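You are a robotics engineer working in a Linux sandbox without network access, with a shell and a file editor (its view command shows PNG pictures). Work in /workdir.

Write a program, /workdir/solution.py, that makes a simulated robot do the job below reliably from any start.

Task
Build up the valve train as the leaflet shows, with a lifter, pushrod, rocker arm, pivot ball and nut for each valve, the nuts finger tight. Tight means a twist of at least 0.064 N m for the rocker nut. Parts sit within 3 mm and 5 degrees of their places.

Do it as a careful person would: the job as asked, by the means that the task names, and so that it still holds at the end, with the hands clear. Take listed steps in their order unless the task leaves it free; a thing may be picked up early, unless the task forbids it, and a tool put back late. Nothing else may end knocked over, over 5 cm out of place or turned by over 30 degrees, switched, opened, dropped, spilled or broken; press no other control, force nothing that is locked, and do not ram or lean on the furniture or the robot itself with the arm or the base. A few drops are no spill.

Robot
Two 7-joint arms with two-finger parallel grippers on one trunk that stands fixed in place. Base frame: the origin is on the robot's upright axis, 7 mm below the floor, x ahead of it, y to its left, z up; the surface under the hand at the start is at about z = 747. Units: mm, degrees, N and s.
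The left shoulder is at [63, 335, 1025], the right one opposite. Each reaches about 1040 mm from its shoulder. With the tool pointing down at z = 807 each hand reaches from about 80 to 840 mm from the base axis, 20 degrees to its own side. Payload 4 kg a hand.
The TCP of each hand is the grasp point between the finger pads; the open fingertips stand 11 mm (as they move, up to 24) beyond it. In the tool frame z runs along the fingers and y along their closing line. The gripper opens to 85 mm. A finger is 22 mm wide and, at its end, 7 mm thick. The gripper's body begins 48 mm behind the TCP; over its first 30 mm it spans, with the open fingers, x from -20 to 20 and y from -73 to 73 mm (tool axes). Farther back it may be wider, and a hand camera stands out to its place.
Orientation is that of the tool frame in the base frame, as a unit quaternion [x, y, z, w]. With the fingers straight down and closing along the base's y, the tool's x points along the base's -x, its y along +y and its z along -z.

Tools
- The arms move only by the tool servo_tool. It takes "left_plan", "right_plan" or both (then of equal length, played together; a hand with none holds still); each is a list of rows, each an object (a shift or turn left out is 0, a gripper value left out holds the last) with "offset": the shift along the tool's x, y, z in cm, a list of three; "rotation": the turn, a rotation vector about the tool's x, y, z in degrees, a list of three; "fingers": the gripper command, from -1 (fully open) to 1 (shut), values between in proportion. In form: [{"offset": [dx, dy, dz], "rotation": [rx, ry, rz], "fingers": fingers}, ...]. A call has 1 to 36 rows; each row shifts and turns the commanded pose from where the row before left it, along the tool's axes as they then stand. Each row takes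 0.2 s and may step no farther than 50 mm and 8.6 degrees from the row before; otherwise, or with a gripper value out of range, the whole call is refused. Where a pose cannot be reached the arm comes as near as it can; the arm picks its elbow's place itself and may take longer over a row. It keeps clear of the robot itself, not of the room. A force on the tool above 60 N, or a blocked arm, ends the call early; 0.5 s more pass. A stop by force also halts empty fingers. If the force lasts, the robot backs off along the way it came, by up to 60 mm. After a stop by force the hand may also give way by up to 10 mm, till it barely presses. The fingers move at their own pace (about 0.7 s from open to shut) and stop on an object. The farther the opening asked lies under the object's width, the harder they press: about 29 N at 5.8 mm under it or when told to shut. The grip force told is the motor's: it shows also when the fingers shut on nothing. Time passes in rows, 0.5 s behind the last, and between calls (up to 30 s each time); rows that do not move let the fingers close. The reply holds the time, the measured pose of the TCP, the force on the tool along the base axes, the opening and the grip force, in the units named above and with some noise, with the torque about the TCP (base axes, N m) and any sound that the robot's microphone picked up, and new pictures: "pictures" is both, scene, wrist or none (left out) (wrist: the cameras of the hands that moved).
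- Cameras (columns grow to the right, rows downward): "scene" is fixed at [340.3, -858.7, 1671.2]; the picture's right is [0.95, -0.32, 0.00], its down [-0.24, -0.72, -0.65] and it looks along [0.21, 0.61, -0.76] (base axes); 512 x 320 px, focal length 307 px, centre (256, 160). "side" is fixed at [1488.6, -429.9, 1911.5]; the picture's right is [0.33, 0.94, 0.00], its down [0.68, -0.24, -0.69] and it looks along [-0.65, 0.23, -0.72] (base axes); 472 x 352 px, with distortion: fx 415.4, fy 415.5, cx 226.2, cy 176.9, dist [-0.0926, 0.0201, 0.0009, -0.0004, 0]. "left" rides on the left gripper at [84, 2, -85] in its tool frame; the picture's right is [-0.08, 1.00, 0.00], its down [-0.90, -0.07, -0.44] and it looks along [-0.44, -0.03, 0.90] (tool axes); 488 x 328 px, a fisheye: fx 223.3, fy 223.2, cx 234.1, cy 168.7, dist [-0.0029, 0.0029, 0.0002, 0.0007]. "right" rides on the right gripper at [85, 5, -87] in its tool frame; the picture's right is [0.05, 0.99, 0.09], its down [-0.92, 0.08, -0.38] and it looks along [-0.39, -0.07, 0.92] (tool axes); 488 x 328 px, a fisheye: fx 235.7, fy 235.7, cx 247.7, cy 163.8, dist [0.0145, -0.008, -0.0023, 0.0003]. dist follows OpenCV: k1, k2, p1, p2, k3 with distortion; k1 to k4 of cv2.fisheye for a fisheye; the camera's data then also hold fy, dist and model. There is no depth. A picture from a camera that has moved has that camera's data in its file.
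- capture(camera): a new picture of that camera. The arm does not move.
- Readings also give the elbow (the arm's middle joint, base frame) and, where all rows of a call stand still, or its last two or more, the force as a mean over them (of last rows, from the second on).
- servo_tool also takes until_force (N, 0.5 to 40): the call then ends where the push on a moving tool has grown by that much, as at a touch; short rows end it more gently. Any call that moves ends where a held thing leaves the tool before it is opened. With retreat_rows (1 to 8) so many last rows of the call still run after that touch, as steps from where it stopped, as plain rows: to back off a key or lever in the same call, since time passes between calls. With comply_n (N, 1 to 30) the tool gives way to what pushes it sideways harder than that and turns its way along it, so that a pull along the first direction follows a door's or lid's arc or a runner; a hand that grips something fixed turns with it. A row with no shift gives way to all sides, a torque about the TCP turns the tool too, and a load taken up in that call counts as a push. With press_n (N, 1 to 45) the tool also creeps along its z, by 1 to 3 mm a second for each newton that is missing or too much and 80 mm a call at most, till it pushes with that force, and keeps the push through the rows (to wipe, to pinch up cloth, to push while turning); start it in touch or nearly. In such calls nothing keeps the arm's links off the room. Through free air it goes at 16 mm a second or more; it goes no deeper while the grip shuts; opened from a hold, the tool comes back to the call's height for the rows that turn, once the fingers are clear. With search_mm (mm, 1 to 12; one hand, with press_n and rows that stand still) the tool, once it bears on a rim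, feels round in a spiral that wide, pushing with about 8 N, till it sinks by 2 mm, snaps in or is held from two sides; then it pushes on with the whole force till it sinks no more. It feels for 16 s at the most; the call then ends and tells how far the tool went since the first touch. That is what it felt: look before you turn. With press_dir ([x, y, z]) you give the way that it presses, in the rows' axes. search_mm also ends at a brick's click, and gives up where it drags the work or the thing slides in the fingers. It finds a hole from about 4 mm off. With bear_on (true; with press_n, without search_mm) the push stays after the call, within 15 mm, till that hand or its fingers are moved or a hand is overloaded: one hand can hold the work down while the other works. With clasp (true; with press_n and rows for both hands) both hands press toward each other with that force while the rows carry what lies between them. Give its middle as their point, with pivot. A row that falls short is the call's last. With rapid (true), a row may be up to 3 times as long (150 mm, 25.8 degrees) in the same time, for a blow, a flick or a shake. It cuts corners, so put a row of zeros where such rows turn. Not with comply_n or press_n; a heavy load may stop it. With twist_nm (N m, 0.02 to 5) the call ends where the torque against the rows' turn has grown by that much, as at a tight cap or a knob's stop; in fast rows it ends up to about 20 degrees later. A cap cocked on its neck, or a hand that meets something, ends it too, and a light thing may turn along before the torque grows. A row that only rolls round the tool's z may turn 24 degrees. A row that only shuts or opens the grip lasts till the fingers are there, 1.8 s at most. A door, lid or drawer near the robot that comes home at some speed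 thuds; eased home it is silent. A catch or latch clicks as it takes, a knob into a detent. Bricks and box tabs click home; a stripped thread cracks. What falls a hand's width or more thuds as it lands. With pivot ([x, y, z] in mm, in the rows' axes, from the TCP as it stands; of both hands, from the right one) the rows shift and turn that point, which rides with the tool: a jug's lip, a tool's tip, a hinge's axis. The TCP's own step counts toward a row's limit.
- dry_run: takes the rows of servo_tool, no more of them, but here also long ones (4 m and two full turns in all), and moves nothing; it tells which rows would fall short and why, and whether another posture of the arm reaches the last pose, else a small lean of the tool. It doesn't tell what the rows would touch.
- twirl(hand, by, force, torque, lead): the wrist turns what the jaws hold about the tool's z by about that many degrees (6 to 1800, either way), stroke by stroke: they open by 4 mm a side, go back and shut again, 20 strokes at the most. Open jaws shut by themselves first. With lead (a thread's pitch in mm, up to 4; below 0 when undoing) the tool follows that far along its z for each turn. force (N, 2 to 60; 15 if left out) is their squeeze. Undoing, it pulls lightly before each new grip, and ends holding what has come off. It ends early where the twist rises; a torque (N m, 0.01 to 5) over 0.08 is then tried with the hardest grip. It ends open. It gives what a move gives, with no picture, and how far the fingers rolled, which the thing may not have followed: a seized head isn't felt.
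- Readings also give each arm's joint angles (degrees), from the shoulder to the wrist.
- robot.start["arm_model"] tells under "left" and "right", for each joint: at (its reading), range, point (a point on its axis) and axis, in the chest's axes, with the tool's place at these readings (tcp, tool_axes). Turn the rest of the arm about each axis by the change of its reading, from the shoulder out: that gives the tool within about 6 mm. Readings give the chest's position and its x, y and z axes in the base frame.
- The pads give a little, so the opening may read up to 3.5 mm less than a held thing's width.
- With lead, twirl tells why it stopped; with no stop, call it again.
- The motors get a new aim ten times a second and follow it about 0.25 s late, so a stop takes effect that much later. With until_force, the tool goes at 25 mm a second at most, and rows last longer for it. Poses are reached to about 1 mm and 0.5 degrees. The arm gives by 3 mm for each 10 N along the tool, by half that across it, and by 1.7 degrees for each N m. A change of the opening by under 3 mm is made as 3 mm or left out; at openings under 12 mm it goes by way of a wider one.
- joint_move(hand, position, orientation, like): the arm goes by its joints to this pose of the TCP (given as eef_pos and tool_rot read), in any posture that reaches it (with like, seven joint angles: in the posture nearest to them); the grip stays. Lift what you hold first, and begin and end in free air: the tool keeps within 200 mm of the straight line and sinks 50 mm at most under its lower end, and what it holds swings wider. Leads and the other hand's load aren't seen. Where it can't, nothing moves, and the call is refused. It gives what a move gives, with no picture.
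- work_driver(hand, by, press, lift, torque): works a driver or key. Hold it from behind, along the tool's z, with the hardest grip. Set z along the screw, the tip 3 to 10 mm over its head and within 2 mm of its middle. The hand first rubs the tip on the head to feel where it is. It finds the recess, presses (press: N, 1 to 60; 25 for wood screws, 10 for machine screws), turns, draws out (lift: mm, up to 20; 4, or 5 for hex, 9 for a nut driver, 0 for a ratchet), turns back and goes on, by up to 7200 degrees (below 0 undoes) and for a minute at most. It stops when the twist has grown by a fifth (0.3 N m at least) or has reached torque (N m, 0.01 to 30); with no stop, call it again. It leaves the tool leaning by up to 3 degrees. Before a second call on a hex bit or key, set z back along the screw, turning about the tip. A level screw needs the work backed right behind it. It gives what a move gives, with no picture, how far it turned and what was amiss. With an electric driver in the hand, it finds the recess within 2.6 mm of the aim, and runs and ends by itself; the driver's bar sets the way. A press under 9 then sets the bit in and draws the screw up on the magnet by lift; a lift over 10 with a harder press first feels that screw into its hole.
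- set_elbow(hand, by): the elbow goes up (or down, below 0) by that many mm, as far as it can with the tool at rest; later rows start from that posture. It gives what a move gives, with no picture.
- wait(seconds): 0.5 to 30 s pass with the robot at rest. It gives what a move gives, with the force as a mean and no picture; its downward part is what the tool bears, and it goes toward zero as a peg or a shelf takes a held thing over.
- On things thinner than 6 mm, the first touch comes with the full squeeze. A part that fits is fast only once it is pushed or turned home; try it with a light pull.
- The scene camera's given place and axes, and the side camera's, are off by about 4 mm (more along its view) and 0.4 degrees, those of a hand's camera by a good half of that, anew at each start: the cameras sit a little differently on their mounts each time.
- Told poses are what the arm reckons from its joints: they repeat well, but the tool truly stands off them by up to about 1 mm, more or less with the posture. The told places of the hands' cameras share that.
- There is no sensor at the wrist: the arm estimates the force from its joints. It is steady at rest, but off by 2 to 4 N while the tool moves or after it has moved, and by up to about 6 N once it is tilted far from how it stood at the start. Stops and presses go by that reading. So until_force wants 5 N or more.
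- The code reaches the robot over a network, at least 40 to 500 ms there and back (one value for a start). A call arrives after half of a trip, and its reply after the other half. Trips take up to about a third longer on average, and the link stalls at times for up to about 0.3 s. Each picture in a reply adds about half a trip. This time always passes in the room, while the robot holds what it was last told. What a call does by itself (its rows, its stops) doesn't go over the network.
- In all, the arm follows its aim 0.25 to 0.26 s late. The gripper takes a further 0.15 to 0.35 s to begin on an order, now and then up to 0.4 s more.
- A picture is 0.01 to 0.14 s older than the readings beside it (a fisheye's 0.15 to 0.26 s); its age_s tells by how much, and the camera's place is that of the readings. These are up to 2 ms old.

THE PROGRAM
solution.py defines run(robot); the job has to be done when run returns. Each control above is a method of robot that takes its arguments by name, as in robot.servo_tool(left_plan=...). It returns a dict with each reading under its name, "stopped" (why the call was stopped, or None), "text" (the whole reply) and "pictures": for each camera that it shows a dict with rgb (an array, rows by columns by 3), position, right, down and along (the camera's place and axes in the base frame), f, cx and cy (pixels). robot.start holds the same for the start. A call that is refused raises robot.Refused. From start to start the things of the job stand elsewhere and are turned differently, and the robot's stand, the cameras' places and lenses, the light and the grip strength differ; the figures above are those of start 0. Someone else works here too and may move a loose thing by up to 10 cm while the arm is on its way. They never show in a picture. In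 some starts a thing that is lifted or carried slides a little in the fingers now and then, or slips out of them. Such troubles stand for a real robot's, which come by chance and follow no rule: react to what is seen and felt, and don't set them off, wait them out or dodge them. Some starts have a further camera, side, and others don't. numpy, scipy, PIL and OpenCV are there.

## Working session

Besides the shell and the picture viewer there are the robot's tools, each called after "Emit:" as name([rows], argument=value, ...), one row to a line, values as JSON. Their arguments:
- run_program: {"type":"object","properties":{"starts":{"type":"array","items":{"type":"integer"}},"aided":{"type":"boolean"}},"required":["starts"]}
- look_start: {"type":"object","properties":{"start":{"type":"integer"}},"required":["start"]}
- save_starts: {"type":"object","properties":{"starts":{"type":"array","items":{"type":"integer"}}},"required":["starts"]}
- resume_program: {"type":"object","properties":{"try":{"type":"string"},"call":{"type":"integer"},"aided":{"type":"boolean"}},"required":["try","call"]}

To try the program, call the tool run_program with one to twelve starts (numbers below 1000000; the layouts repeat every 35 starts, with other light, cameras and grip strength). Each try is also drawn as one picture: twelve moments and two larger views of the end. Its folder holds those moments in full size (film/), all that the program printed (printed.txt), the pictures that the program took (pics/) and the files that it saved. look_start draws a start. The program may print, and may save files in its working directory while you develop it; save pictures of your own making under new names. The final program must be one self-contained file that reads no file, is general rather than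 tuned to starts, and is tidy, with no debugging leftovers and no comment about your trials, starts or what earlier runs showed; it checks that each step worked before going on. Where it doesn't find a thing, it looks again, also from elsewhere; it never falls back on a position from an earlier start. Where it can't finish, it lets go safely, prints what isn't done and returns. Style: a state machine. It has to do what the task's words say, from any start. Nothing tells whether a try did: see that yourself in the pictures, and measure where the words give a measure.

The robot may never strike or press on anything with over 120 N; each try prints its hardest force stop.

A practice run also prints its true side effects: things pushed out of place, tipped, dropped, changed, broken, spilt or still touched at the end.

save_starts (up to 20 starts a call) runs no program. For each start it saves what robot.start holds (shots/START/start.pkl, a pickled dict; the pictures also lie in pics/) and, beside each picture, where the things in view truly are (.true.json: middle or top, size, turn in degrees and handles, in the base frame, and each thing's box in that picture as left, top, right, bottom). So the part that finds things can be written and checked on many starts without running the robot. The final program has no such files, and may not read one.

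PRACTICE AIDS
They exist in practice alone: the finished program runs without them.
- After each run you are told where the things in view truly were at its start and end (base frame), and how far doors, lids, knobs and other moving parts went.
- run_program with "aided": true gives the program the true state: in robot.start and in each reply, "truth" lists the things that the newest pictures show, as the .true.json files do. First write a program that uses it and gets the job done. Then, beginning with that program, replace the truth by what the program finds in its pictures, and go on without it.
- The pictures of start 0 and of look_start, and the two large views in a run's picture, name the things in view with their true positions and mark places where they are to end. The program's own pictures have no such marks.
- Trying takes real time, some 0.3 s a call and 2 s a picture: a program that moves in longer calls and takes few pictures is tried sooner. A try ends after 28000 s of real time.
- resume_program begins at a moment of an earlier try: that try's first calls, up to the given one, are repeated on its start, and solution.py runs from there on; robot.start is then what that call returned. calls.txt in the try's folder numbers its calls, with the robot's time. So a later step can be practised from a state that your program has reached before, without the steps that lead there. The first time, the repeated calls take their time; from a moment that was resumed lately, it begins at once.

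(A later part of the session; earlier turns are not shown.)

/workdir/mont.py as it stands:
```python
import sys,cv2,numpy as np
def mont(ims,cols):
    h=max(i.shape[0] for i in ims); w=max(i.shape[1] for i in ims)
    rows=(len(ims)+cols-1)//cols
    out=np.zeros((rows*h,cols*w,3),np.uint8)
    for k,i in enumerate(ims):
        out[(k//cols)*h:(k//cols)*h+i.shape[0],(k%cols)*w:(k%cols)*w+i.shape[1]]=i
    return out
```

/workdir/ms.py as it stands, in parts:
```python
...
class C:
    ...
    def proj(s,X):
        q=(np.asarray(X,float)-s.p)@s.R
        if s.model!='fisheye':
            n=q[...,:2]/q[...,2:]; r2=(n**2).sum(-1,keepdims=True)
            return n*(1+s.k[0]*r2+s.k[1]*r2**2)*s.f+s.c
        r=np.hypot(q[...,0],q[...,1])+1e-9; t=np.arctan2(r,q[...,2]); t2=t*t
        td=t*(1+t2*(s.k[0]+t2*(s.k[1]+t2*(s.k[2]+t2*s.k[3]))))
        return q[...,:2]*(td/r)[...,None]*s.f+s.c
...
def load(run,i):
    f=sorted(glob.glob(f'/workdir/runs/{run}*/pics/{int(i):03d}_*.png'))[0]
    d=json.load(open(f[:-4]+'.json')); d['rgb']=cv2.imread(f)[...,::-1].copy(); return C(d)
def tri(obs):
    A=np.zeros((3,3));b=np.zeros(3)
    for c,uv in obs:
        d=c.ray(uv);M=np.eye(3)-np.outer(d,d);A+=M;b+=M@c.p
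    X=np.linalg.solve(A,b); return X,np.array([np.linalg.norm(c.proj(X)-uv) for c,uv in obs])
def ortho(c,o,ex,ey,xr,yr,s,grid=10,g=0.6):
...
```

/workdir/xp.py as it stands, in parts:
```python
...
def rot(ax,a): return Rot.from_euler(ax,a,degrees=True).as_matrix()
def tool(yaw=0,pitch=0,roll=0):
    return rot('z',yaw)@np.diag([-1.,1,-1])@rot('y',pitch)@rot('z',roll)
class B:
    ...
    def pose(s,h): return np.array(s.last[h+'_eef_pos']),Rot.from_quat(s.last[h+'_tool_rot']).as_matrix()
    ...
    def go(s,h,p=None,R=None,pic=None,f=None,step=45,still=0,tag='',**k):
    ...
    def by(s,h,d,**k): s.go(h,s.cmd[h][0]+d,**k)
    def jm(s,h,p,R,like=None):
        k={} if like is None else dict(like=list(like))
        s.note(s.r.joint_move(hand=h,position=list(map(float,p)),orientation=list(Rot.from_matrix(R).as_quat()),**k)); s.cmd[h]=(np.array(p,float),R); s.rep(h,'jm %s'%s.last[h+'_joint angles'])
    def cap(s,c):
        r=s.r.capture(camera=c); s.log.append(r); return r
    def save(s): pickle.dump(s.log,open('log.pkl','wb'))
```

View /workdir/v/a.png

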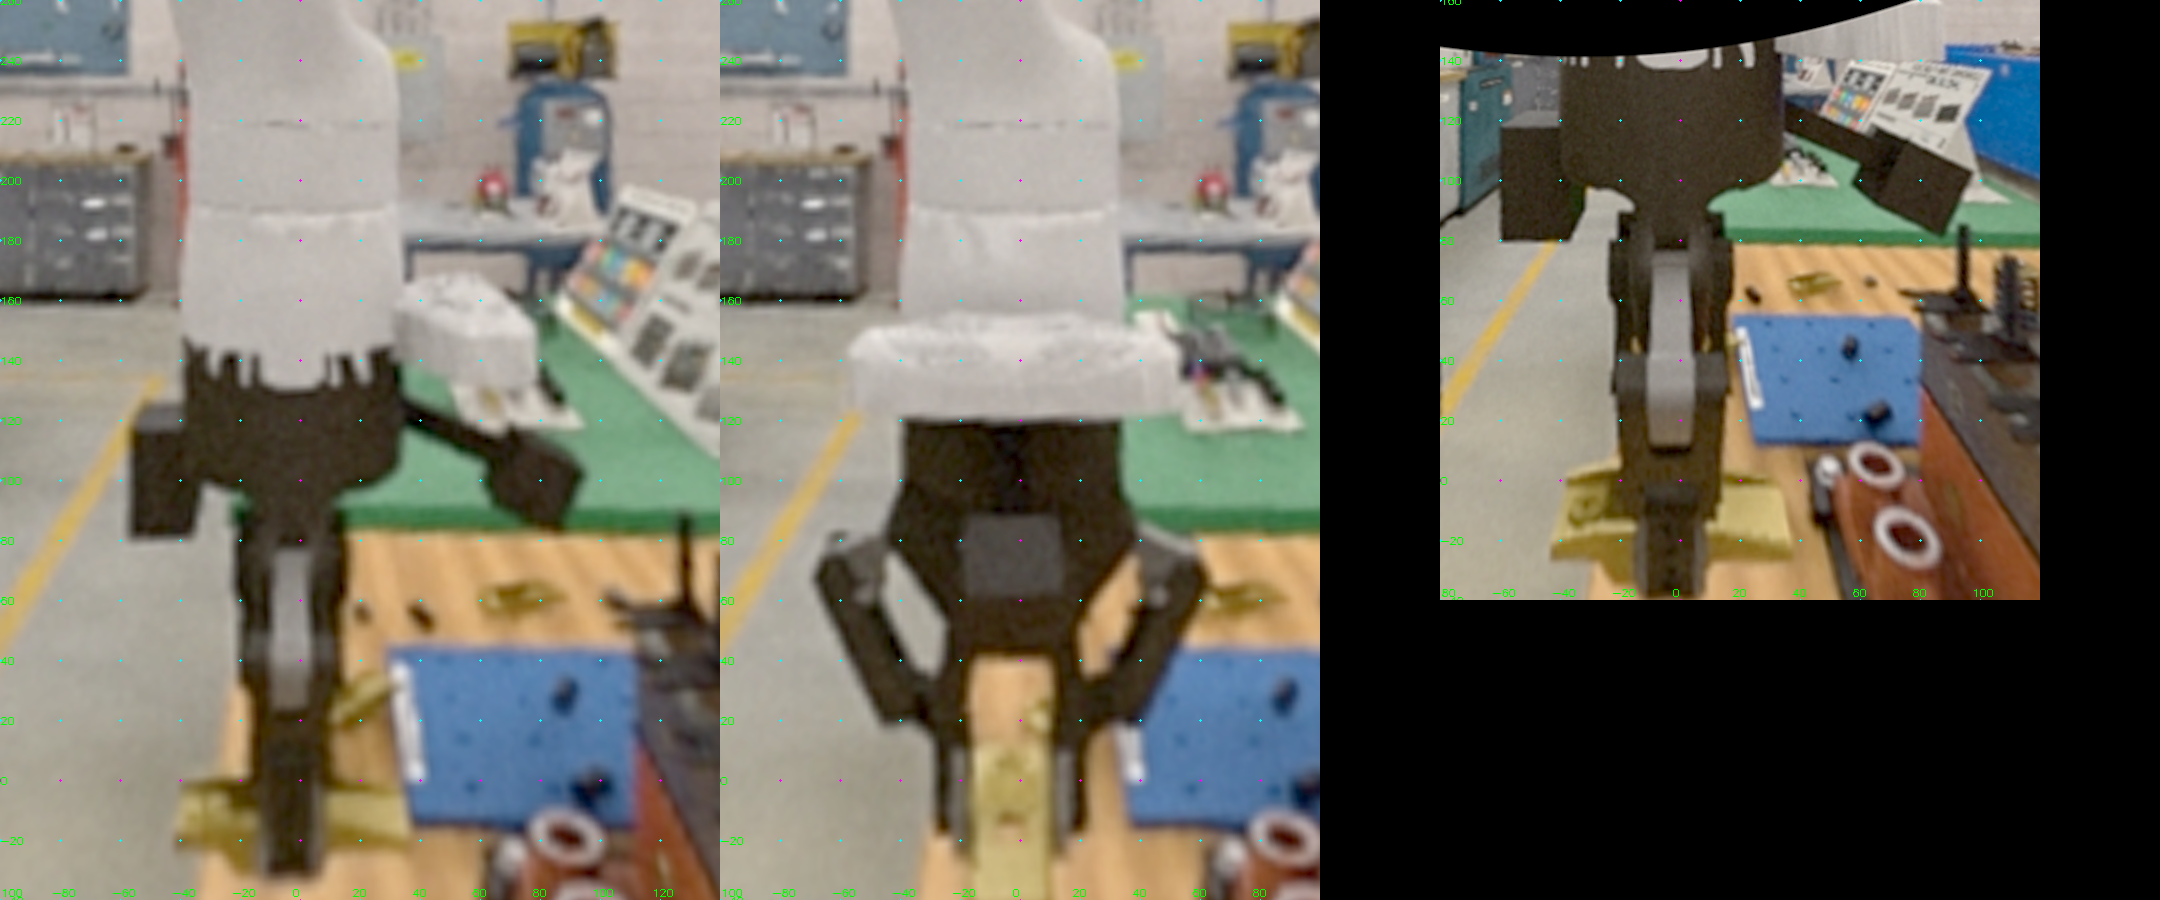

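```bash
cd /workdir; cat > m2.py <<'E'
from ms import *
import copy
from scipy.optimize import least_squares
c={i:load('006',i) for i in (6,8,11,14,16,19,21,24,26,39,42,54,56,59,63,65,68)}
c.update({100+i:load('004',i) for i in (1,2,4,6,8)})
def u(x,y): return np.array([487-((x%976)-.5)/2,327-((y%656)-.5)/2])
O=dict(r1=[(8,321,415),(11,1318,426),(21,1521,1283)],r2=[(8,451,404),(11,1433,418),(21,1518,1246)],r3=[(8,602,385),(11,1572,401),(21,1514,1185)],r4=[(8,722,366),(11,1683,383),(21,1508,1105),(102,901,340)],
  s1=[(8,292,316),(11,1274,384)],s2=[(8,432,295),(11,1415,374)],s3=[(8,600,277),(11,1587,355)],s4=[(8,732,265),(11,1720,334)],
  b1=[(11,1344,165),(14,338,970)],b2=[(11,1425,155),(14,444,961)],b3=[(11,1514,147),(14,571,948)],b4=[(11,1592,141),(14,678,937),(21,1345,977),(106,809,915)],
  ball=[(8,501,577),(21,1652,1029),(104,1824,429)],lif=[(8,611,181),(11,1608,46),(21,1255,956),(106,874,998)],bolt=[(21,1516,866),(102,716,563),(104,1758,591),(106,621,899)],ball2=[(8,124,253),(11,1046,150)])
def cor(k,x):
    k=copy.copy(k);k.p=k.p+k.R@x[:3];k.R=k.R@Rot.from_rotvec(x[3:],degrees=True).as_matrix();return k
def res(x):
    cc={i:cor(k,x) for i,k in c.items()};r=[x[:3]/4,x[3:]/.4]
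    for o in O.values():
        X,_=tri([(cc[i],u(a,b)) for i,a,b in o]); r+=[cc[i].proj(X)-u(a,b) for i,a,b in o]
    return np.concatenate(r)
x=least_squares(res,np.zeros(6),loss='soft_l1').x
cc={i:cor(k,x) for i,k in c.items()}
P={n:tri([(cc[i],u(a,b)) for i,a,b in o]) for n,o in O.items()}
R=np.array([P['r%d'%i][0] for i in (1,2,3,4)]);ey=R[3]-R[0];ey[2]=0;ey/=np.linalg.norm(ey);ez=np.array([0,0,1.]);ex=np.cross(ey,ez)
o=np.mean([P['s%d'%i][0] for i in (1,2,3,4)],0);o[2]=747
if __name__=='__main__':
    print(x,o,ex)
    for n,(X,e) in P.items(): print(n,X,np.array([ex,ey,ez])@(X-o),e)
    ims=[ortho(cc[i],o+ez*z,ey,-ex,(-150,150),(-80,115),3,10) for i,z in ((21,8),(14,8),(8,158),(16,8))]
    cv2.imwrite('v/a.png',mont(ims,2))
E
python3 m2.py
cat > solution.py <<'E'
import sys; sys.path.insert(0,'/workdir')
from xp import *
def run(robot):
    sys.stdout=open('out.txt','w')
    b=B(robot); h='right'; L='left'
    try:
        b.jm(h,[430,-420,1000],tool(180))
        b.jm(L,[450,50,1080],tool(180))
        for p,R in [([560,-20,1020],tool(90,50)),([590,10,1000],tool(90,90)),([580,-10,960],tool(90,90,90)),([580,-10,960],tool(90,90,170)),([600,-50,1010],tool(90,90,170))]:
            b.go(L,p,R); b.go(L,pic='wrist')
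        b.go(L,[520,0,1020]); b.go(L,[500,0,1000],tool(90,90,90)); b.go(L,[470,-20,870],tool(100,70,90)); b.go(L,pic='wrist')
    finally: b.save(); sys.stdout.flush()
E
```

```text
[-2.21  5.33 -2.62  0.28 -0.02  0.02] [ 617.36 -161.16  747.  ] [ 1.    0.04 -0.  ]
r1 [ 656.98 -240.85  948.48] [ 36.42 -81.2  201.48] [0.6  0.79 0.46]
r2 [ 654.84 -188.62  949.11] [ 36.35 -28.93 202.11] [0.42 0.97 0.51]
r3 [ 652.55 -130.19  949.12] [ 36.39  29.55 202.12] [0.25 0.31 0.18]
r4 [650.5  -77.9  949.77] [ 36.42  81.88 202.77] [0.36 0.44 0.5  0.24]
s1 [ 620.87 -242.47  971.61] [  0.28 -81.38 224.61] [0.36 0.36]
s2 [ 618.29 -190.02  974.09] [ -0.22 -28.87 227.09] [0.27 0.27]
s3 [ 616.23 -132.73  974.08] [ -0.    28.46 227.08] [0.05 0.05]
s4 [614.06 -79.42 972.72] [ -0.06  81.8  225.72] [0.43 0.44]
b1 [ 559.44 -244.66  807.08] [-61.19 -81.14  60.08] [0.54 0.74]
b2 [ 558.34 -192.08  808.25] [-60.2  -28.55  61.25] [0.48 0.68]
b3 [ 556.82 -134.51  807.71] [-59.44  29.03  60.71] [0.33 0.46]
b4 [554.38 -81.85 806.64] [-59.78  81.75  59.64] [0.72 0.85 0.56 0.55]
ball [ 803.77 -179.31  759.78] [185.54 -25.53  12.78] [0.72 1.21 0.74]
lif [486.21 -64.59 797.26] [-127.21  101.7    50.26] [1.16 0.41 0.33 0.85]
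bolt [680.15 -25.86 758.1 ] [ 68.11 132.7   11.1 ] [0.52 0.64 1.96 0.58]
ball2 [ 479.38 -588.01  754.35] [-154.82 -421.04    7.35] [0.34 0.38]
```

View /workdir/v/a.png

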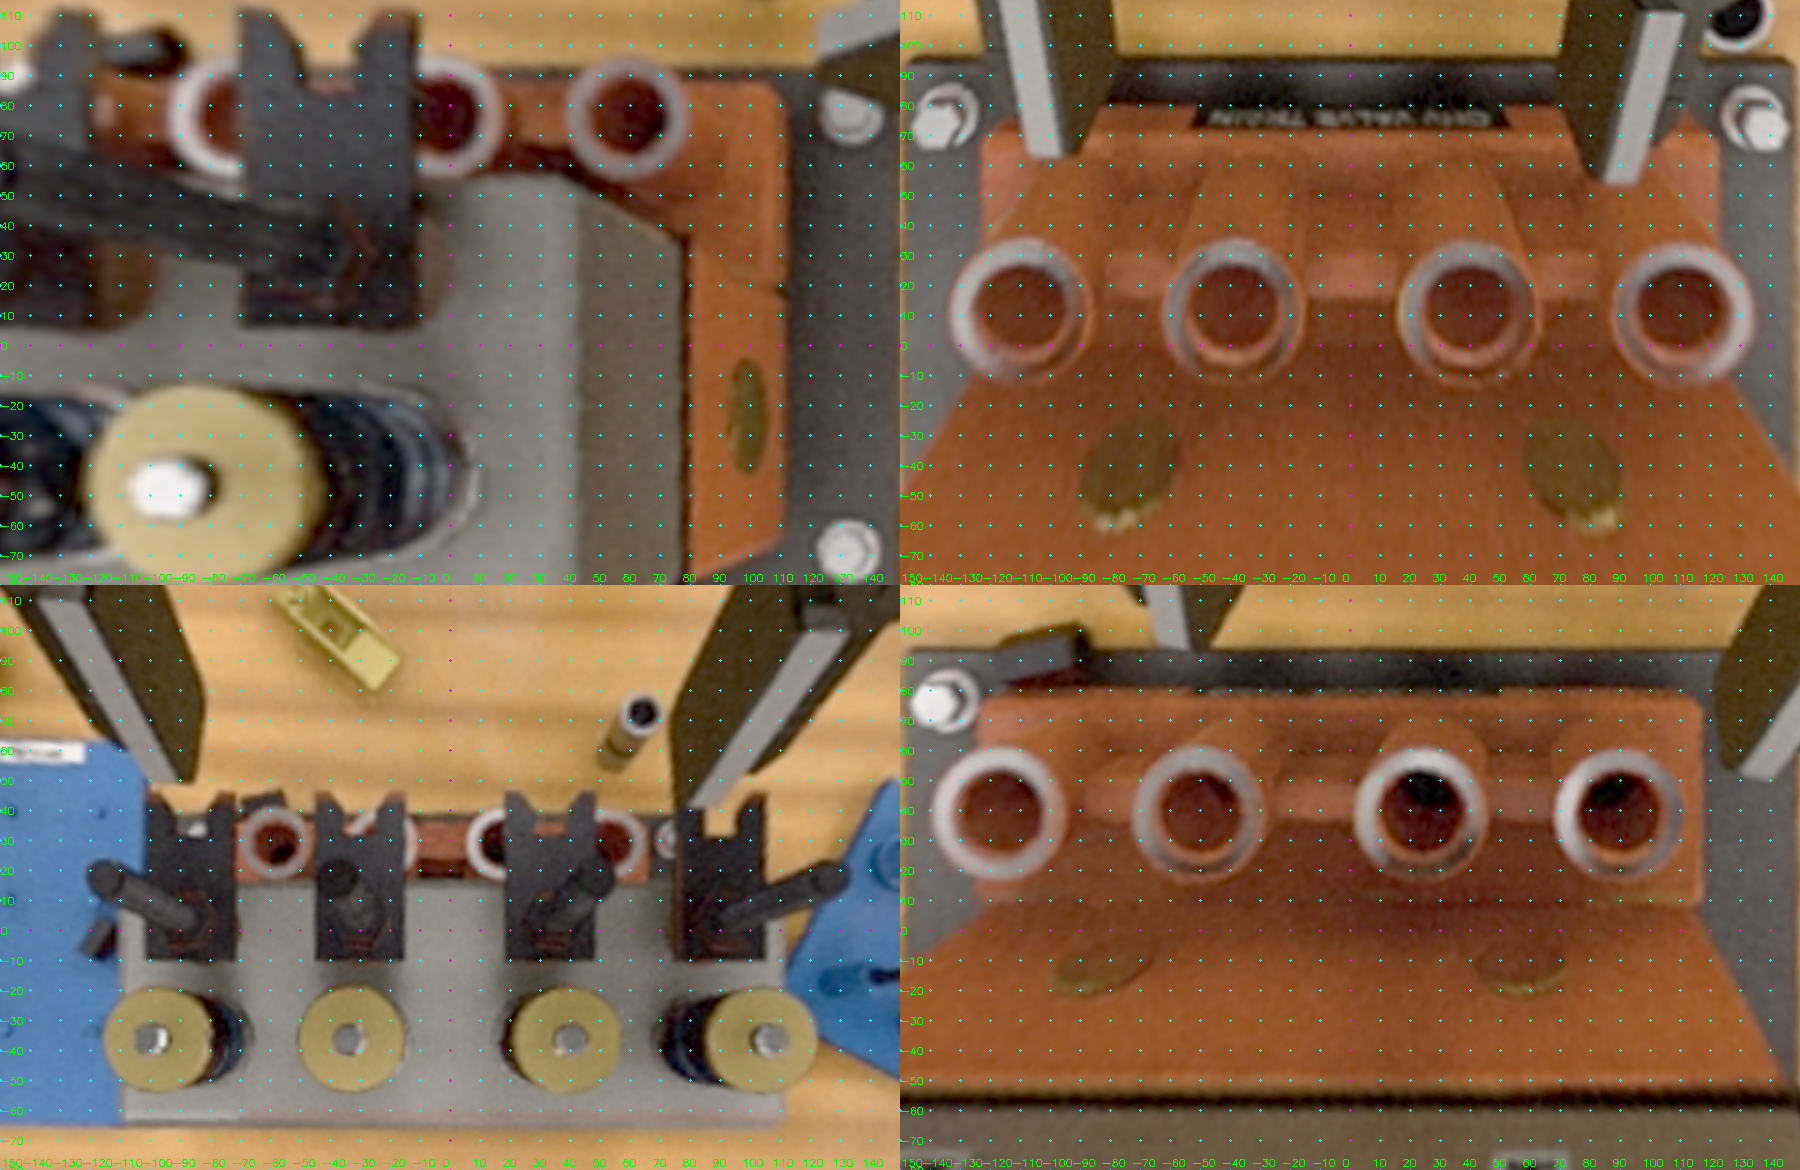

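Emit:
run_program(starts=[0])

```text
start 0: the program ran to its end; ended at 41 s after 16 calls; force stops 0; side effects: none; picture: runs/007_start0/film.png
truly, at the start (base frame, mm): hydraulic lifter middle [613.0, 186.0, 782.0], turned -143.0 degrees; pushrod middle [677.0, 194.0, 827.0], turned -115.0 degrees; pressed rocker arm middle [465.0, -449.0, 757.0], turned -131.0 degrees; pivot ball middle [438.0, -351.0, 753.0], turned 163.0 degrees; hydraulic lifter middle [486.0, -66.0, 772.0], turned -49.0 degrees; pushrod middle [656.0, 149.0, 827.0], turned -115.0 degrees; pressed rocker arm middle [425.0, -227.0, 756.0], turned -39.0 degrees; pivot ball middle [481.0, -587.0, 753.0], turned -159.0 degrees; hydraulic lifter middle [680.0, 291.0, 772.0], turned 44.0 degrees; pushrod middle [635.0, 104.0, 827.0], turned -115.0 degrees; pressed rocker arm middle [622.0, -608.0, 756.0], turned -109.0 degrees; pivot ball middle [705.0, -620.0, 753.0], turned 98.0 degrees; hydraulic lifter middle [546.0, 312.0, 772.0], turned -84.0 degrees; pushrod middle [614.0, 59.0, 827.0], turned -115.0 degrees; pressed rocker arm middle [835.0, -436.0, 756.0], turned -11.0 degrees; pivot ball middle [805.0, -181.0, 753.0], turned -176.0 degrees
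truly, at the end (base frame, mm): hydraulic lifter middle [613.0, 186.0, 782.0], turned -143.0 degrees; pushrod middle [677.0, 194.0, 827.0], turned -115.0 degrees; pressed rocker arm middle [465.0, -449.0, 757.0], turned -131.0 degrees; pivot ball middle [438.0, -351.0, 753.0], turned 163.0 degrees; hydraulic lifter middle [486.0, -66.0, 772.0], turned -49.0 degrees; pushrod middle [656.0, 149.0, 827.0], turned -115.0 degrees; pressed rocker arm middle [425.0, -227.0, 756.0], turned -39.0 degrees; pivot ball middle [481.0, -587.0, 753.0], turned -159.0 degrees; hydraulic lifter middle [680.0, 291.0, 772.0], turned 44.0 degrees; pushrod middle [635.0, 104.0, 827.0], turned -115.0 degrees; pressed rocker arm middle [622.0, -608.0, 756.0], turned -109.0 degrees; pivot ball middle [705.0, -620.0, 753.0], turned 98.0 degrees; hydraulic lifter middle [546.0, 312.0, 772.0], turned -84.0 degrees; pushrod middle [614.0, 59.0, 827.0], turned -115.0 degrees; pressed rocker arm middle [835.0, -436.0, 756.0], turned -11.0 degrees; pivot ball middle [805.0, -181.0, 753.0], turned -176.0 degrees
```

```bash
cd /workdir; cut -c1-100 runs/007*/out.txt | tail -15; ls runs/007*/pics/*left.png | xargs -n1 basename | tr '\n' ' '
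cat > m3.py <<'E'
from m2 import *
ids=[int(f.split('/')[-1][:3]) for f in sorted(glob.glob('runs/007*/pics/*left.png'))][1:]
k=[cor(load('007',i),x) for i in ids]
ims=[ortho(k[i],o+ey*y,ex,ez,(-110,90),zr,4.5,10) for i,y,zr in ((2,81.5,(120,240)),(3,81.5,(120,240)),(5,81.5,(0,120)),(2,109,(0,160)))]
cv2.imwrite('v/a.png',mont(ims,2))
E
python3 m3.py
```

```text
2 l jm [62.7, 26.8, 46.0, 72.0, -18.9, 88.7, -19.6] t 16.3 p [ 450.    50.1 1080.4] e [0.  0.1 0.4] 
3 l  t 19.8 p [ 560.5  -20.1 1020.6] e [ 0.5 -0.1  0.6] [-0.1 -0.   0.1] F [-0.7, -0.2, -2.3] gap 85
4 l  t 20.8 p [ 560.2  -20.1 1020.6] e [ 0.2 -0.1  0.6] [-0.1  0.   0.3] F [-0.7, -0.2, -2.3] gap 85
5 l  t 22.7 p [ 589.6   10.2 1000.8] e [-0.4  0.2  0.8] [-0.  -0.1  0.1] F [0.1, -1.5, -4.3] gap 85.
6 l  t 23.7 p [589.5  10.5 999.9] e [-0.5  0.5 -0.1] [-0.1  0.  -0.1] F [0.3, -1.9, -4.0] gap 85.1 0
7 l  t 27.5 p [579.7 -10.1 960.3] e [-0.3 -0.1  0.3] [-0.1  0.1  0.2] F [-0.6, -0.1, -3.5] gap 85.1 
8 l  t 28.5 p [579.6 -10.1 960. ] e [-0.4 -0.1  0. ] [-0.   0.2  0.1] F [-0.6, 0.4, -4.0] gap 85.1 0
9 l  t 30.7 p [578.6  -9.5 960. ] e [-1.4  0.5  0. ] [ 0.1 44.8 -0.1] F [-0.3, -0.3, -3.1] gap 85.1 
10 l  t 31.7 p [579.6  -9.2 960.1] e [1.  0.3 0.1] [-0.   0.1  0.1] F [0.1, -1.0, -3.6] gap 85.1 0.1
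11 l  t 33.0 p [586.3   0.9 964.1] e [-13.7  50.9 -45.9] [ 0.1 43.1  1.1] F [-0.1, -0.4, -3.7] gap 8
12 l  t 33.9 p [586.5   0.8 964.2] e [ 0.2 -0.1  0.1] [0. 0. 0.] F [-0.1, -0.3, -3.8] gap 85.1 0.1 
13 l  t 35.4 p [ 518.9   -2.5 1019.8] e [-1.1 -2.5 -0.2] [ 0.  -0.1 -0.1] F [0.8, -0.7, -5.1] gap 85
14 l  t 37.2 p [499.   -1.9 999.9] e [-1.  -1.9 -0.1] [-0.   0.4  0.1] F [0.7, -0.7, -3.9] gap 85.1 
15 l  t 39.8 p [468.5 -22.1 870. ] e [-1.5 -2.1  0. ] [-0.1  0.2  0.2] F [-0.6, 0.3, -2.4] gap 85.1 
16 l  t 40.8 p [468.6 -22.  870.2] e [-1.4 -2.   0.2] [0.  0.2 0.2] F [-0.5, 0.8, -2.7] gap 85.1 0.2
000_left.png 006_left.png 009_left.png 011_left.png 014_left.png 016_left.png 022_left.png 
```

View /workdir/v/a.png

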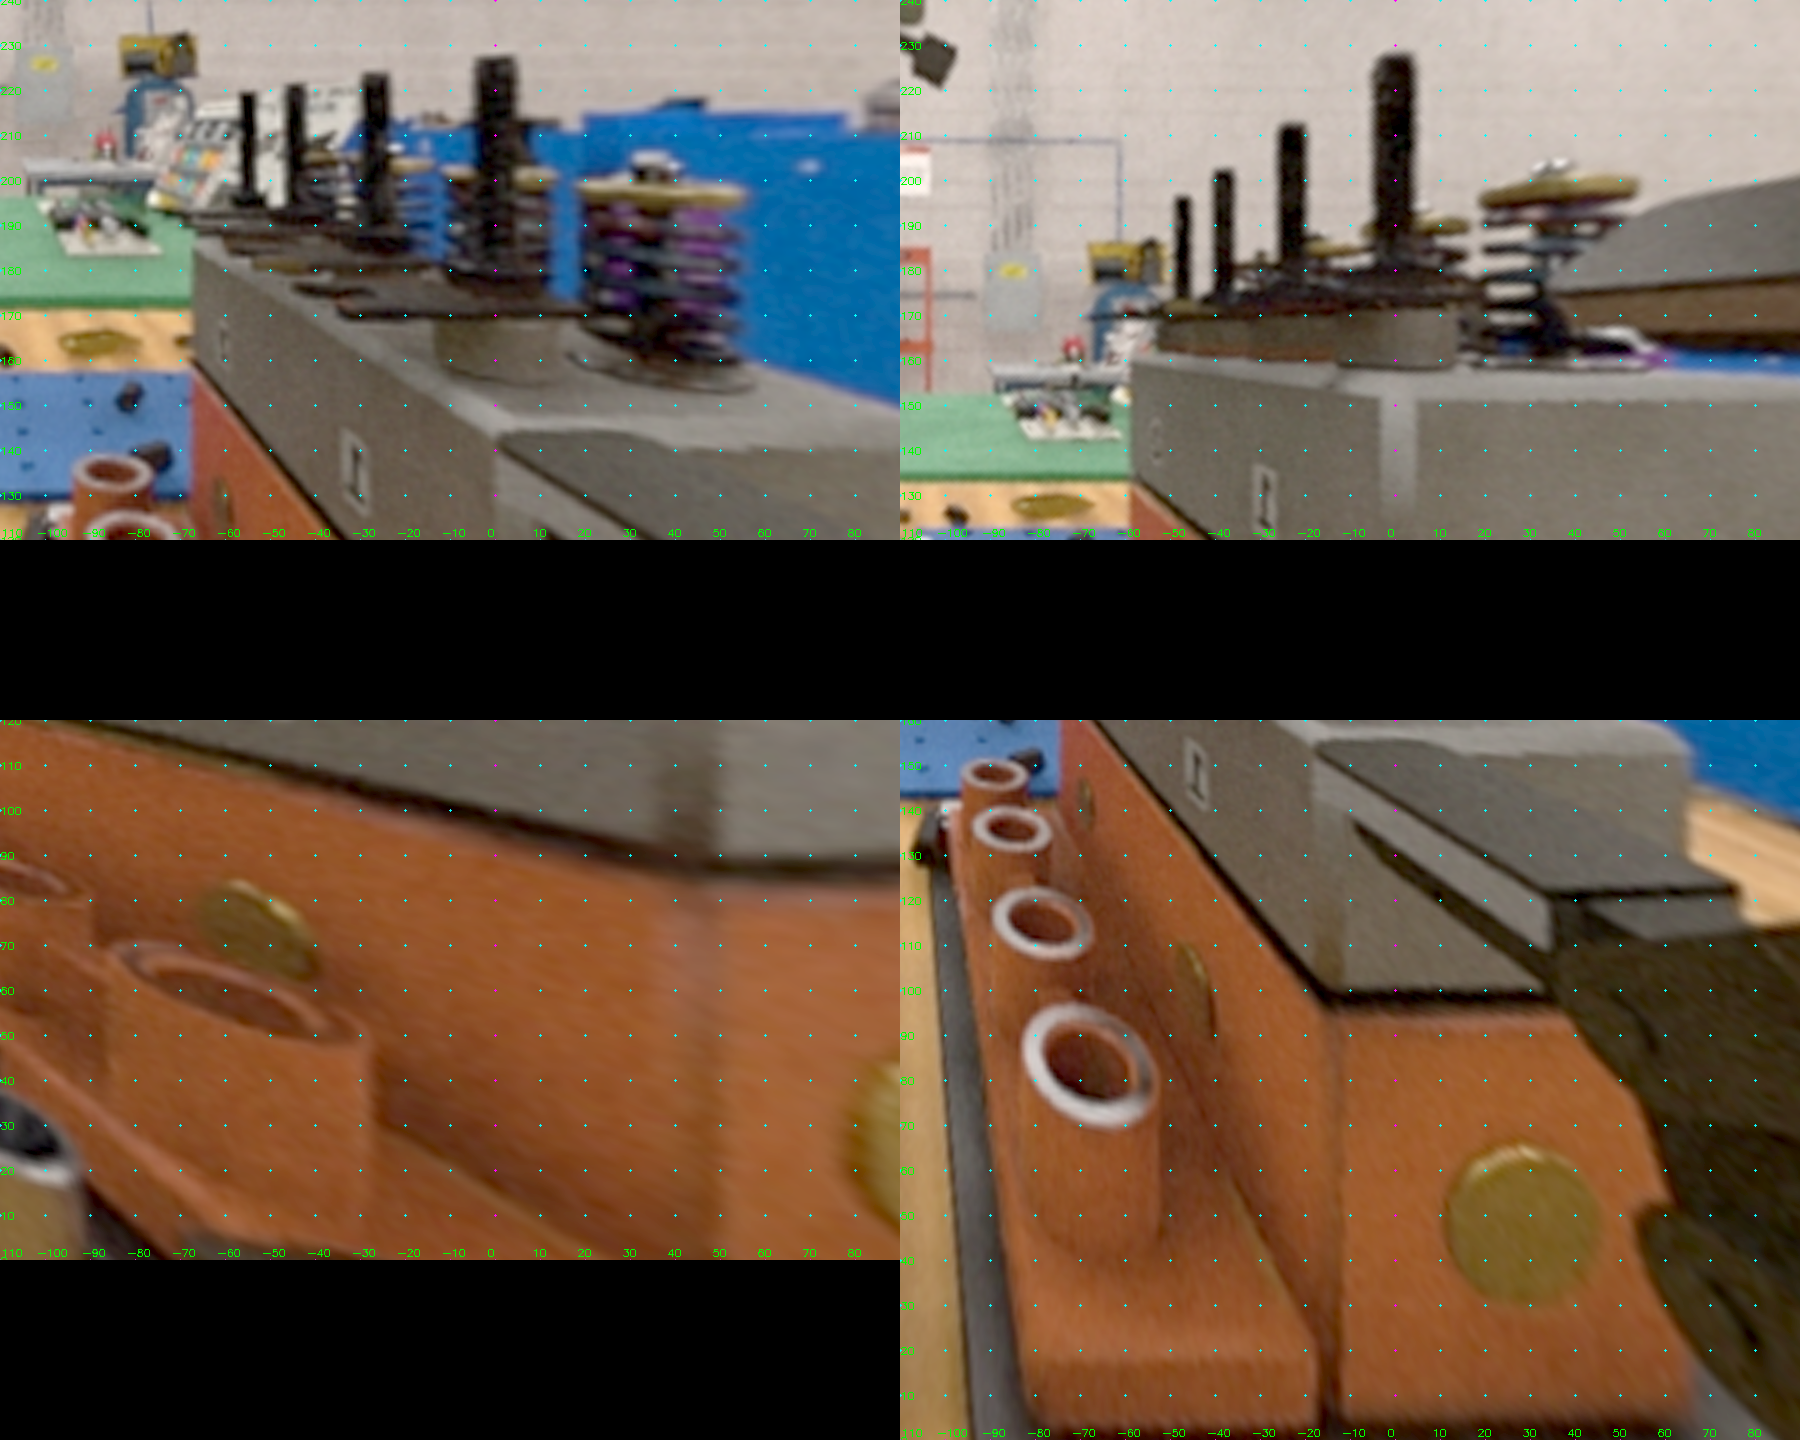

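```bash
cd /workdir; cat > solution.py <<'E'
import sys; sys.path.insert(0,'/workdir')
from xp import *
def run(robot):
    sys.stdout=open('out.txt','w')
    b=B(robot); h='right'; L='left'
    o=np.array([617.36,-161.16,747]); yaw=2.3; RE=rot('z',yaw)
    E=lambda *p:o+RE@p
    def T(n,i):
        t=[t for t in b.last['truth'] if n in t['name']][i]; print('   TRUTH',n,t['centre'],RE.T@(t['centre']-o),t['yaw'],t['tilt'],t['foot_top_z']); return np.array(t['centre'])
    g=lambda w:1-w/42.5
    Z=np.array([0,0,1.])
    try:
        b.jm(h,[430,-420,1000],tool(180))
        R=tool(0,-28); tip=R[:,2]*16
        p=T('lifter',1)+Z*15
        b.go(L,p-tip+Z*80,R,f=g(40)); b.go(L,p-tip,step=15,still=1,pic='wrist'); b.go(L,f=1); b.by(L,Z*90,pic='wrist')
        b.go(L,E(-60,81.5,61+40+5)-tip,step=20,still=2,pic='wrist'); T('lifter',1)
        b.by(L,-Z*32,step=1.5,until_force=6,pic='wrist'); T('lifter',1)
        b.go(L,f=g(32),still=2,pic='wrist'); T('lifter',1)
        b.by(L,-R[:,2]*60,pic='wrist'); T('lifter',1)
        b.go(L,[480,20,980])
        R=tool(0,-20); tip=R[:,2]*16
        p=T('pushrod',3)+Z*59.5
        b.go(L,p-tip+Z*50,R,f=g(25)); b.go(L,p-tip,step=15,still=1,pic='wrist'); b.go(L,f=1); b.by(L,Z*100,step=15,pic='wrist')
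        def rod(a,z):
            Ra=RE@rot('y',a); return E(-60,81.5,z)+Ra@(Z*129-tip),Ra@R
        b.go(L,[500,20,b.cmd[L][0][2]])
        b.go(L,*rod(5,95),step=20); b.go(L,*rod(5,76),step=10,still=2,pic='wrist'); T('pushrod',3)
        b.go(L,*rod(5,52),step=1,until_force=5,pic='wrist'); T('pushrod',3)
        z=52+b.pose(L)[0][2]-rod(5,52)[0][2]; print('rod foot',z)
        for a in (9,12,13,14,15,16): b.go(L,*rod(a,z+1),still=2,tag=str(a))
        b.go(L,*rod(14,z+1),still=2,pic='wrist')
        b.go(L,f=g(20),still=2,pic='wrist'); T('pushrod',3)
        b.by(L,Z*50,pic='wrist'); T('pushrod',3)
        b.go(L,[400,150,1050],tool(0))
        b.jm(L,[400,160,1050],tool(0)); b.jm(L,[400,250,1050],tool(30)); b.jm(L,[600,80,1000],tool(90,80))
        b.cap(L)
        p=T('rocker',1)
        b.go(h,p+Z*70,tool(180+51),f=0,pic='wrist'); p=T('rocker',1)
        b.go(h,p+Z*60); b.go(h,p+Z*17,step=10,still=2); b.go(h,f=1); b.by(h,Z*280,step=25,pic='wrist')
        b.go(h,E(5,81.5,227+26+4),tool(180+yaw),step=25,still=2,pic='wrist'); b.cap(L); T('rocker',1)
    finally: b.save(); sys.stdout.flush()
E
```

```text
(no output)
```

Emit:
run_program(starts=[0], aided=true)

```text
start 0: the program ran to its end; ended at 82 s after 39 calls; force stops 0; side effects: vt rocker1 is still touched; picture: runs/008_start0/film.png
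truly, at the start (base frame, mm): hydraulic lifter middle [613.0, 186.0, 782.0], turned -143.0 degrees; pushrod middle [677.0, 194.0, 827.0], turned -115.0 degrees; pressed rocker arm middle [465.0, -449.0, 757.0], turned -131.0 degrees; pivot ball middle [438.0, -351.0, 753.0], turned 163.0 degrees; hydraulic lifter middle [486.0, -66.0, 772.0], turned -49.0 degrees; pushrod middle [656.0, 149.0, 827.0], turned -115.0 degrees; pressed rocker arm middle [425.0, -227.0, 756.0], turned -39.0 degrees; pivot ball middle [481.0, -587.0, 753.0], turned -159.0 degrees; hydraulic lifter middle [680.0, 291.0, 772.0], turned 44.0 degrees; pushrod middle [635.0, 104.0, 827.0], turned -115.0 degrees; pressed rocker arm middle [622.0, -608.0, 756.0], turned -109.0 degrees; pivot ball middle [705.0, -620.0, 753.0], turned 98.0 degrees; hydraulic lifter middle [546.0, 312.0, 772.0], turned -84.0 degrees; pushrod middle [614.0, 59.0, 827.0], turned -115.0 degrees; pressed rocker arm middle [835.0, -436.0, 756.0], turned -11.0 degrees; pivot ball middle [805.0, -181.0, 753.0], turned -176.0 degrees
truly, at the end (base frame, mm): hydraulic lifter middle [613.0, 186.0, 782.0], turned -143.0 degrees; pushrod middle [677.0, 194.0, 827.0], turned -115.0 degrees; pressed rocker arm middle [465.0, -449.0, 757.0], turned -131.0 degrees; pivot ball middle [438.0, -351.0, 753.0], turned 163.0 degrees; hydraulic lifter middle [555.0, -83.0, 800.0], turned -50.0 degrees; pushrod middle [656.0, 149.0, 827.0], turned -115.0 degrees; pressed rocker arm middle [619.0, -80.0, 986.0], turned -88.0 degrees; pivot ball middle [481.0, -587.0, 753.0], turned -159.0 degrees; hydraulic lifter middle [680.0, 291.0, 772.0], turned 44.0 degrees; pushrod middle [635.0, 104.0, 827.0], turned -115.0 degrees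; pressed rocker arm middle [622.0, -608.0, 756.0], turned -109.0 degrees; pivot ball middle [705.0, -620.0, 753.0], turned 98.0 degrees; hydraulic lifter middle [546.0, 312.0, 772.0], turned -84.0 degrees; pushrod middle [573.0, -82.0, 885.0], turned -107.0 degrees; pressed rocker arm middle [835.0, -436.0, 756.0], turned -11.0 degrees; pivot ball middle [805.0, -181.0, 753.0], turned -176.0 degrees
```

```bash
cd /workdir; cut -c1-135 runs/008*/out.txt; ls runs/008*/pics/*.png | xargs -n1 basename | tr '\n' ' '
```

```text
1 r jm [11.2, 13.5, 31.6, 101.6, -7.9, 67.3, 22.6] t 6.9 p [ 429.5 -420.1 1000.3] e [-0.5 -0.1  0.3] [ 0.3  0.1 -0.1] F [0.6, -1.0, -0.
   TRUTH lifter [486.0, -66.0, 772.0] [-127.44  100.36   25.  ] -49.0 0 [747.0, 797.0]
2 l  t 9.7 p [477.7 -66.3 881.3] e [-0.8 -0.3  0.2] [0.1 0.3 0. ] F [-2.4, 0.2, 0.9] gap 40.0 0.1 
3 l  t 11.9 p [478.6 -66.6 801.2] e [ 0.1 -0.6  0.1] [0.  0.1 0. ] F [-1.4, 1.6, -1.1] gap 40.0 0.1 
4 l  t 13.6 p [478.7 -66.5 801.5] e [ 0.2 -0.5  0.4] [-0.1  0.1 -0. ] F [-1.4, 2.0, -1.0] gap 21.1 29.3 
5 l  t 14.9 p [478.6 -66.6 891.1] e [ 0.1 -0.6 -0. ] [-0.1  0.2  0.1] F [-1.9, 0.0, -2.2] gap 21.1 28.5 
6 l  t 17.1 p [546.6 -82.9 867.3] e [-0.  -0.8  0.2] [-0.1  0.2 -0. ] F [-1.2, 0.4, -2.6] gap 21.1 28.8 
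   TRUTH lifter [554.0, -83.0, 838.0] [-60.17  80.64  91.  ] -50.0 1 [813.0, 863.0]
7 l  t 22.4 p [547.5 -82.5 834.9] e [ 0.9 -0.4 -0.2] [-0.1 -0.  -0. ] F [1.5, -1.9, -1.0] gap 21.1 28.4 
   TRUTH lifter [555.0, -83.0, 806.0] [-59.17  80.6   59.  ] -50.0 1 [780.0, 831.0]
8 l  t 24.3 p [546.5 -82.3 834.9] e [-1.   0.2  0. ] [0. 0. 0.] F [-1.7, 0.3, -1.1] gap 32.3 0.0 
   TRUTH lifter [555.0, -83.0, 800.0] [-59.17  80.6   53.  ] -51.0 0 [775.0, 825.0]
9 l  t 25.7 p [517.3 -82.3 887.5] e [-2.   0.2 -0.4] [-0.1  0.  -0. ] F [-2.0, 0.7, -2.3] gap 32.3 0.0 
   TRUTH lifter [555.0, -83.0, 800.0] [-59.17  80.6   53.  ] -51.0 0 [775.0, 825.0]
10 l  t 27.6 p [479.   19.7 980.3] e [-1.  -0.3  0.3] [-0.1  0.  -0. ] F [-2.3, 0.9, -1.8] gap 32.3 0.0 
   TRUTH pushrod [614.0, 59.0, 827.0] [  5.48 220.12  80.  ] -115.0 1 [757.0, 896.0]
11 l  t 29.1 p [607.   58.7 951.5] e [-1.5 -0.3 -0. ] [0.2 0.2 0. ] F [-0.5, -0.4, -1.5] gap 25.5 0.0 
12 l  t 30.9 p [607.5  58.6 901.7] e [-1.  -0.4  0.2] [ 0.2 -0.   0. ] F [-0.6, 0.8, -0.4] gap 25.5 0.1 
13 l  t 32.5 p [607.4  58.7 901.5] e [-1.1 -0.3 -0. ] [ 0.2 -0.   0. ] F [-0.7, 1.1, -0.4] gap 7.7 28.9 
14 l  t 34.6 p [ 607.3   58.8 1002. ] e [-1.2 -0.2  0.5] [ 0.2 -0.   0.2] F [-1.1, -0.1, -0.7] gap 7.7 28.6 
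15 l  t 36.3 p [ 498.8   19.9 1001.7] e [-1.2 -0.1  0.2] [ 0.2 -0.   0. ] F [-1.5, 0.4, -2.1] gap 7.7 29.0 
16 l  t 38.3 p [560.2 -81.9 985.3] e [-1.  -0.1 -0.7] [ 0.3 -0.1 -0.2] F [-0.8, -0.6, -1.1] gap 7.7 28.3 
17 l  t 39.9 p [560.2 -82.2 967. ] e [-1.  -0.4  0. ] [ 0.3 -0.2 -0.2] F [-2.1, -1.1, -1.7] gap 7.7 28.7 
   TRUTH pushrod [560.0, -82.0, 892.0] [-54.14  81.4  145.  ] -113.0 6 [822.0, 962.0]
18 l  t 42.6 p [560.8 -82.8 962.5] e [-0.4 -1.  19.5] [ 0.2 -0.2 -0.2] F [-0.6, 0.4, -0.5] gap 7.7 29.1 stopped in row 9 (left hand): t
   TRUTH pushrod [561.0, -83.0, 887.0] [-53.18  80.36 140.  ] -111.0 5 [817.0, 957.0]
rod foot 71.53607072553973
19 l 9 t 44.1 p [570.3 -80.8 962.5] e [-1.   0.6 -0.2] [0.  0.2 0. ] F [-3.5, -0.6, -1.8] gap 7.7 29.1 
20 l 12 t 45.5 p [577.8 -80.1 961.3] e [-0.9  1.  -0.3] [-0.1  0.1  0.1] F [-1.4, -0.5, -1.6] gap 7.7 28.7 
21 l 13 t 46.9 p [580.4 -80.  960.9] e [-0.8  1.  -0.2] [-0.3  0.2  0.1] F [-2.4, 0.1, -1.2] gap 7.7 29.4 
22 l 14 t 48.3 p [582.6 -80.9 960.8] e [-1.   0.   0.2] [-0.   0.2 -0. ] F [-1.7, -2.1, -1.4] gap 7.7 28.7 
23 l 15 t 49.7 p [584.9 -80.4 959.8] e [-1.2  0.4 -0.3] [-0.4  0.1 -0. ] F [-2.4, -1.8, 0.5] gap 7.7 29.1 
24 l 16 t 51.1 p [587.3 -80.5 959.5] e [-1.3  0.3  0. ] [-0.3 -0.  -0. ] F [-3.3, -3.1, 0.1] gap 7.7 28.7 
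25 l  t 52.5 p [583.3 -80.7 960.6] e [-0.3  0.2 -0. ] [-0.   0.3  0.5] F [-1.3, -2.9, -0.8] gap 7.7 28.7 
26 l  t 54.4 p [583.3 -79.9 960.6] e [-0.3  1.  -0. ] [-0.2  0.4  0.4] F [-1.3, -0.2, -0.4] gap 19.6 0.0 
   TRUTH pushrod [573.0, -82.0, 885.0] [-41.15  80.88 138.  ] -107.0 16 [816.0, 953.0]
27 l  t 55.7 p [ 583.3  -80.4 1010.5] e [-0.3  0.5 -0.1] [-0.1  0.4  0.3] F [-1.5, -0.8, -1.4] gap 19.6 0.0 
   TRUTH pushrod [573.0, -82.0, 885.0] [-41.15  80.88 138.  ] -107.0 16 [816.0, 953.0]
28 l  t 58.9 p [ 398.7  149.4 1050.5] e [-1.3 -0.6  0.5] [-0.2  0.3  0. ] F [1.2, -0.1, -0.7] gap 19.6 0.0 
29 l jm [14.8, 11.1, -13.9, 93.7, 2.4, 75.6, 150.9] t 60.8 p [ 399.9  159.9 1050.1] e [-0.1 -0.1  0.1] [-0.2  0.3  0. ] F [-1.5, -1.3, 
30 l jm [7.4, 6.6, -6.3, 98.8, 0.7, 74.8, 136.0] t 62.5 p [ 400.   250.1 1050.3] e [0.  0.1 0.3] [-0.   0.1  0.3] F [-1.2, -2.3, -1.0] 
31 l jm [-26.1, 58.4, -37.4, 84.9, -56.2, 64.3, 128.2] t 66.3 p [ 600.3   80.1 1000.3] e [0.3 0.1 0.3] [0.2 0.2 0.1] F [-1.3, -0.4, -4.
   TRUTH rocker [425.0, -227.0, 756.0] [-194.85  -58.07    9.  ] -39.0 0 [747.0, 765.0]
33 r  t 69.0 p [ 423.9 -226.   826.4] e [-1.1  1.   0.4] [ 0.4  0.3 -0.1] F [1.1, -1.9, 0.2] gap 42.5 0.0 
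   TRUTH rocker [425.0, -227.0, 756.0] [-194.85  -58.07    9.  ] -39.0 0 [747.0, 765.0]
34 r  t 70.2 p [ 424.7 -226.2  816.7] e [-0.3  0.8  0.7] [ 0.5  0.2 -0.2] F [1.7, -0.5, 0.0] gap 42.5 0.0 
35 r  t 72.3 p [ 424.2 -226.5  773.8] e [-0.8  0.5  0.8] [ 0.4  0.3 -0.3] F [0.2, -1.2, 0.9] gap 42.5 0.1 
36 r  t 74.4 p [ 424.4 -226.5  774.1] e [-0.6  0.5  1.1] [ 0.5  0.2 -0.3] F [0.1, -1.3, 1.1] gap 26.0 28.7 
37 r  t 77.6 p [ 424.8 -227.4 1053.6] e [-0.2 -0.4  0.6] [ 0.5  0.2 -0.2] F [1.6, -1.7, -2.3] gap 26.0 28.8 
38 r  t 81.0 p [ 619.5  -79.9 1004. ] e [ 0.4 -0.4  0. ] [ 0.2  0.2 -0. ] F [-0.5, -2.0, -1.0] gap 26.0 28.3 
   TRUTH rocker [619.0, -80.0, 986.0] [  4.9   81.03 239.  ] -88.0 1 [977.0, 995.0]
000_left.png 000_right.png 000_scene.png 000_side.png 004_left.png 007_left.png 008_left.png 009_left.png 011_left.png 012_left.png 016_left.png 018_left.png 022_left.png 024_left.png 033_left.png 034_left.png 035_left.png 042_left.png 043_right.png 048_right.png 050_right.png 051_left.png 
```

```bash
cd /workdir; cat > m4.py <<'E'
from m2 import *
import pickle
L=pickle.load(open(glob.glob('runs/006*/log.pkl')[0],'rb'))
def tp(l,h='right'): return np.array(l[h+'_eef_pos']),Rot.from_quat(l[h+'_tool_rot']).as_matrix()
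ims=[]
for i,mode,off in ((29,'side',13),(45,'side',13),(45,'top',26),(43,'top',26),(31,'top',18),(37,'top',22)):
    p,R=tp(L[i]); k=cor(C(L[i+1]['pictures']['left']),x)
    if mode=='side':
        s=np.sign((k.p-p)@R[:,1]); ims.append(ortho(k,p+R[:,1]*13*s+R[:,2]*26,R[:,0],-R[:,2],(-48,48),(-12,30),9,5))
    else: ims.append(ortho(k,p+R[:,2]*off,R[:,0],R[:,1],(-48,48),(-21,21),9,5))
    print(R.T@(k.p-p))
cv2.imwrite('v/a.png',mont(ims,2))
E
python3 m4.py
```

```text
[  -0.34 -177.68 -147.49]
[  -2.36 -126.38  128.03]
[  -2.36 -126.38  128.03]
[126.74  -2.8  127.57]
[-177.18    0.88 -147.4 ]
[ 177.79   -0.87 -146.75]
```

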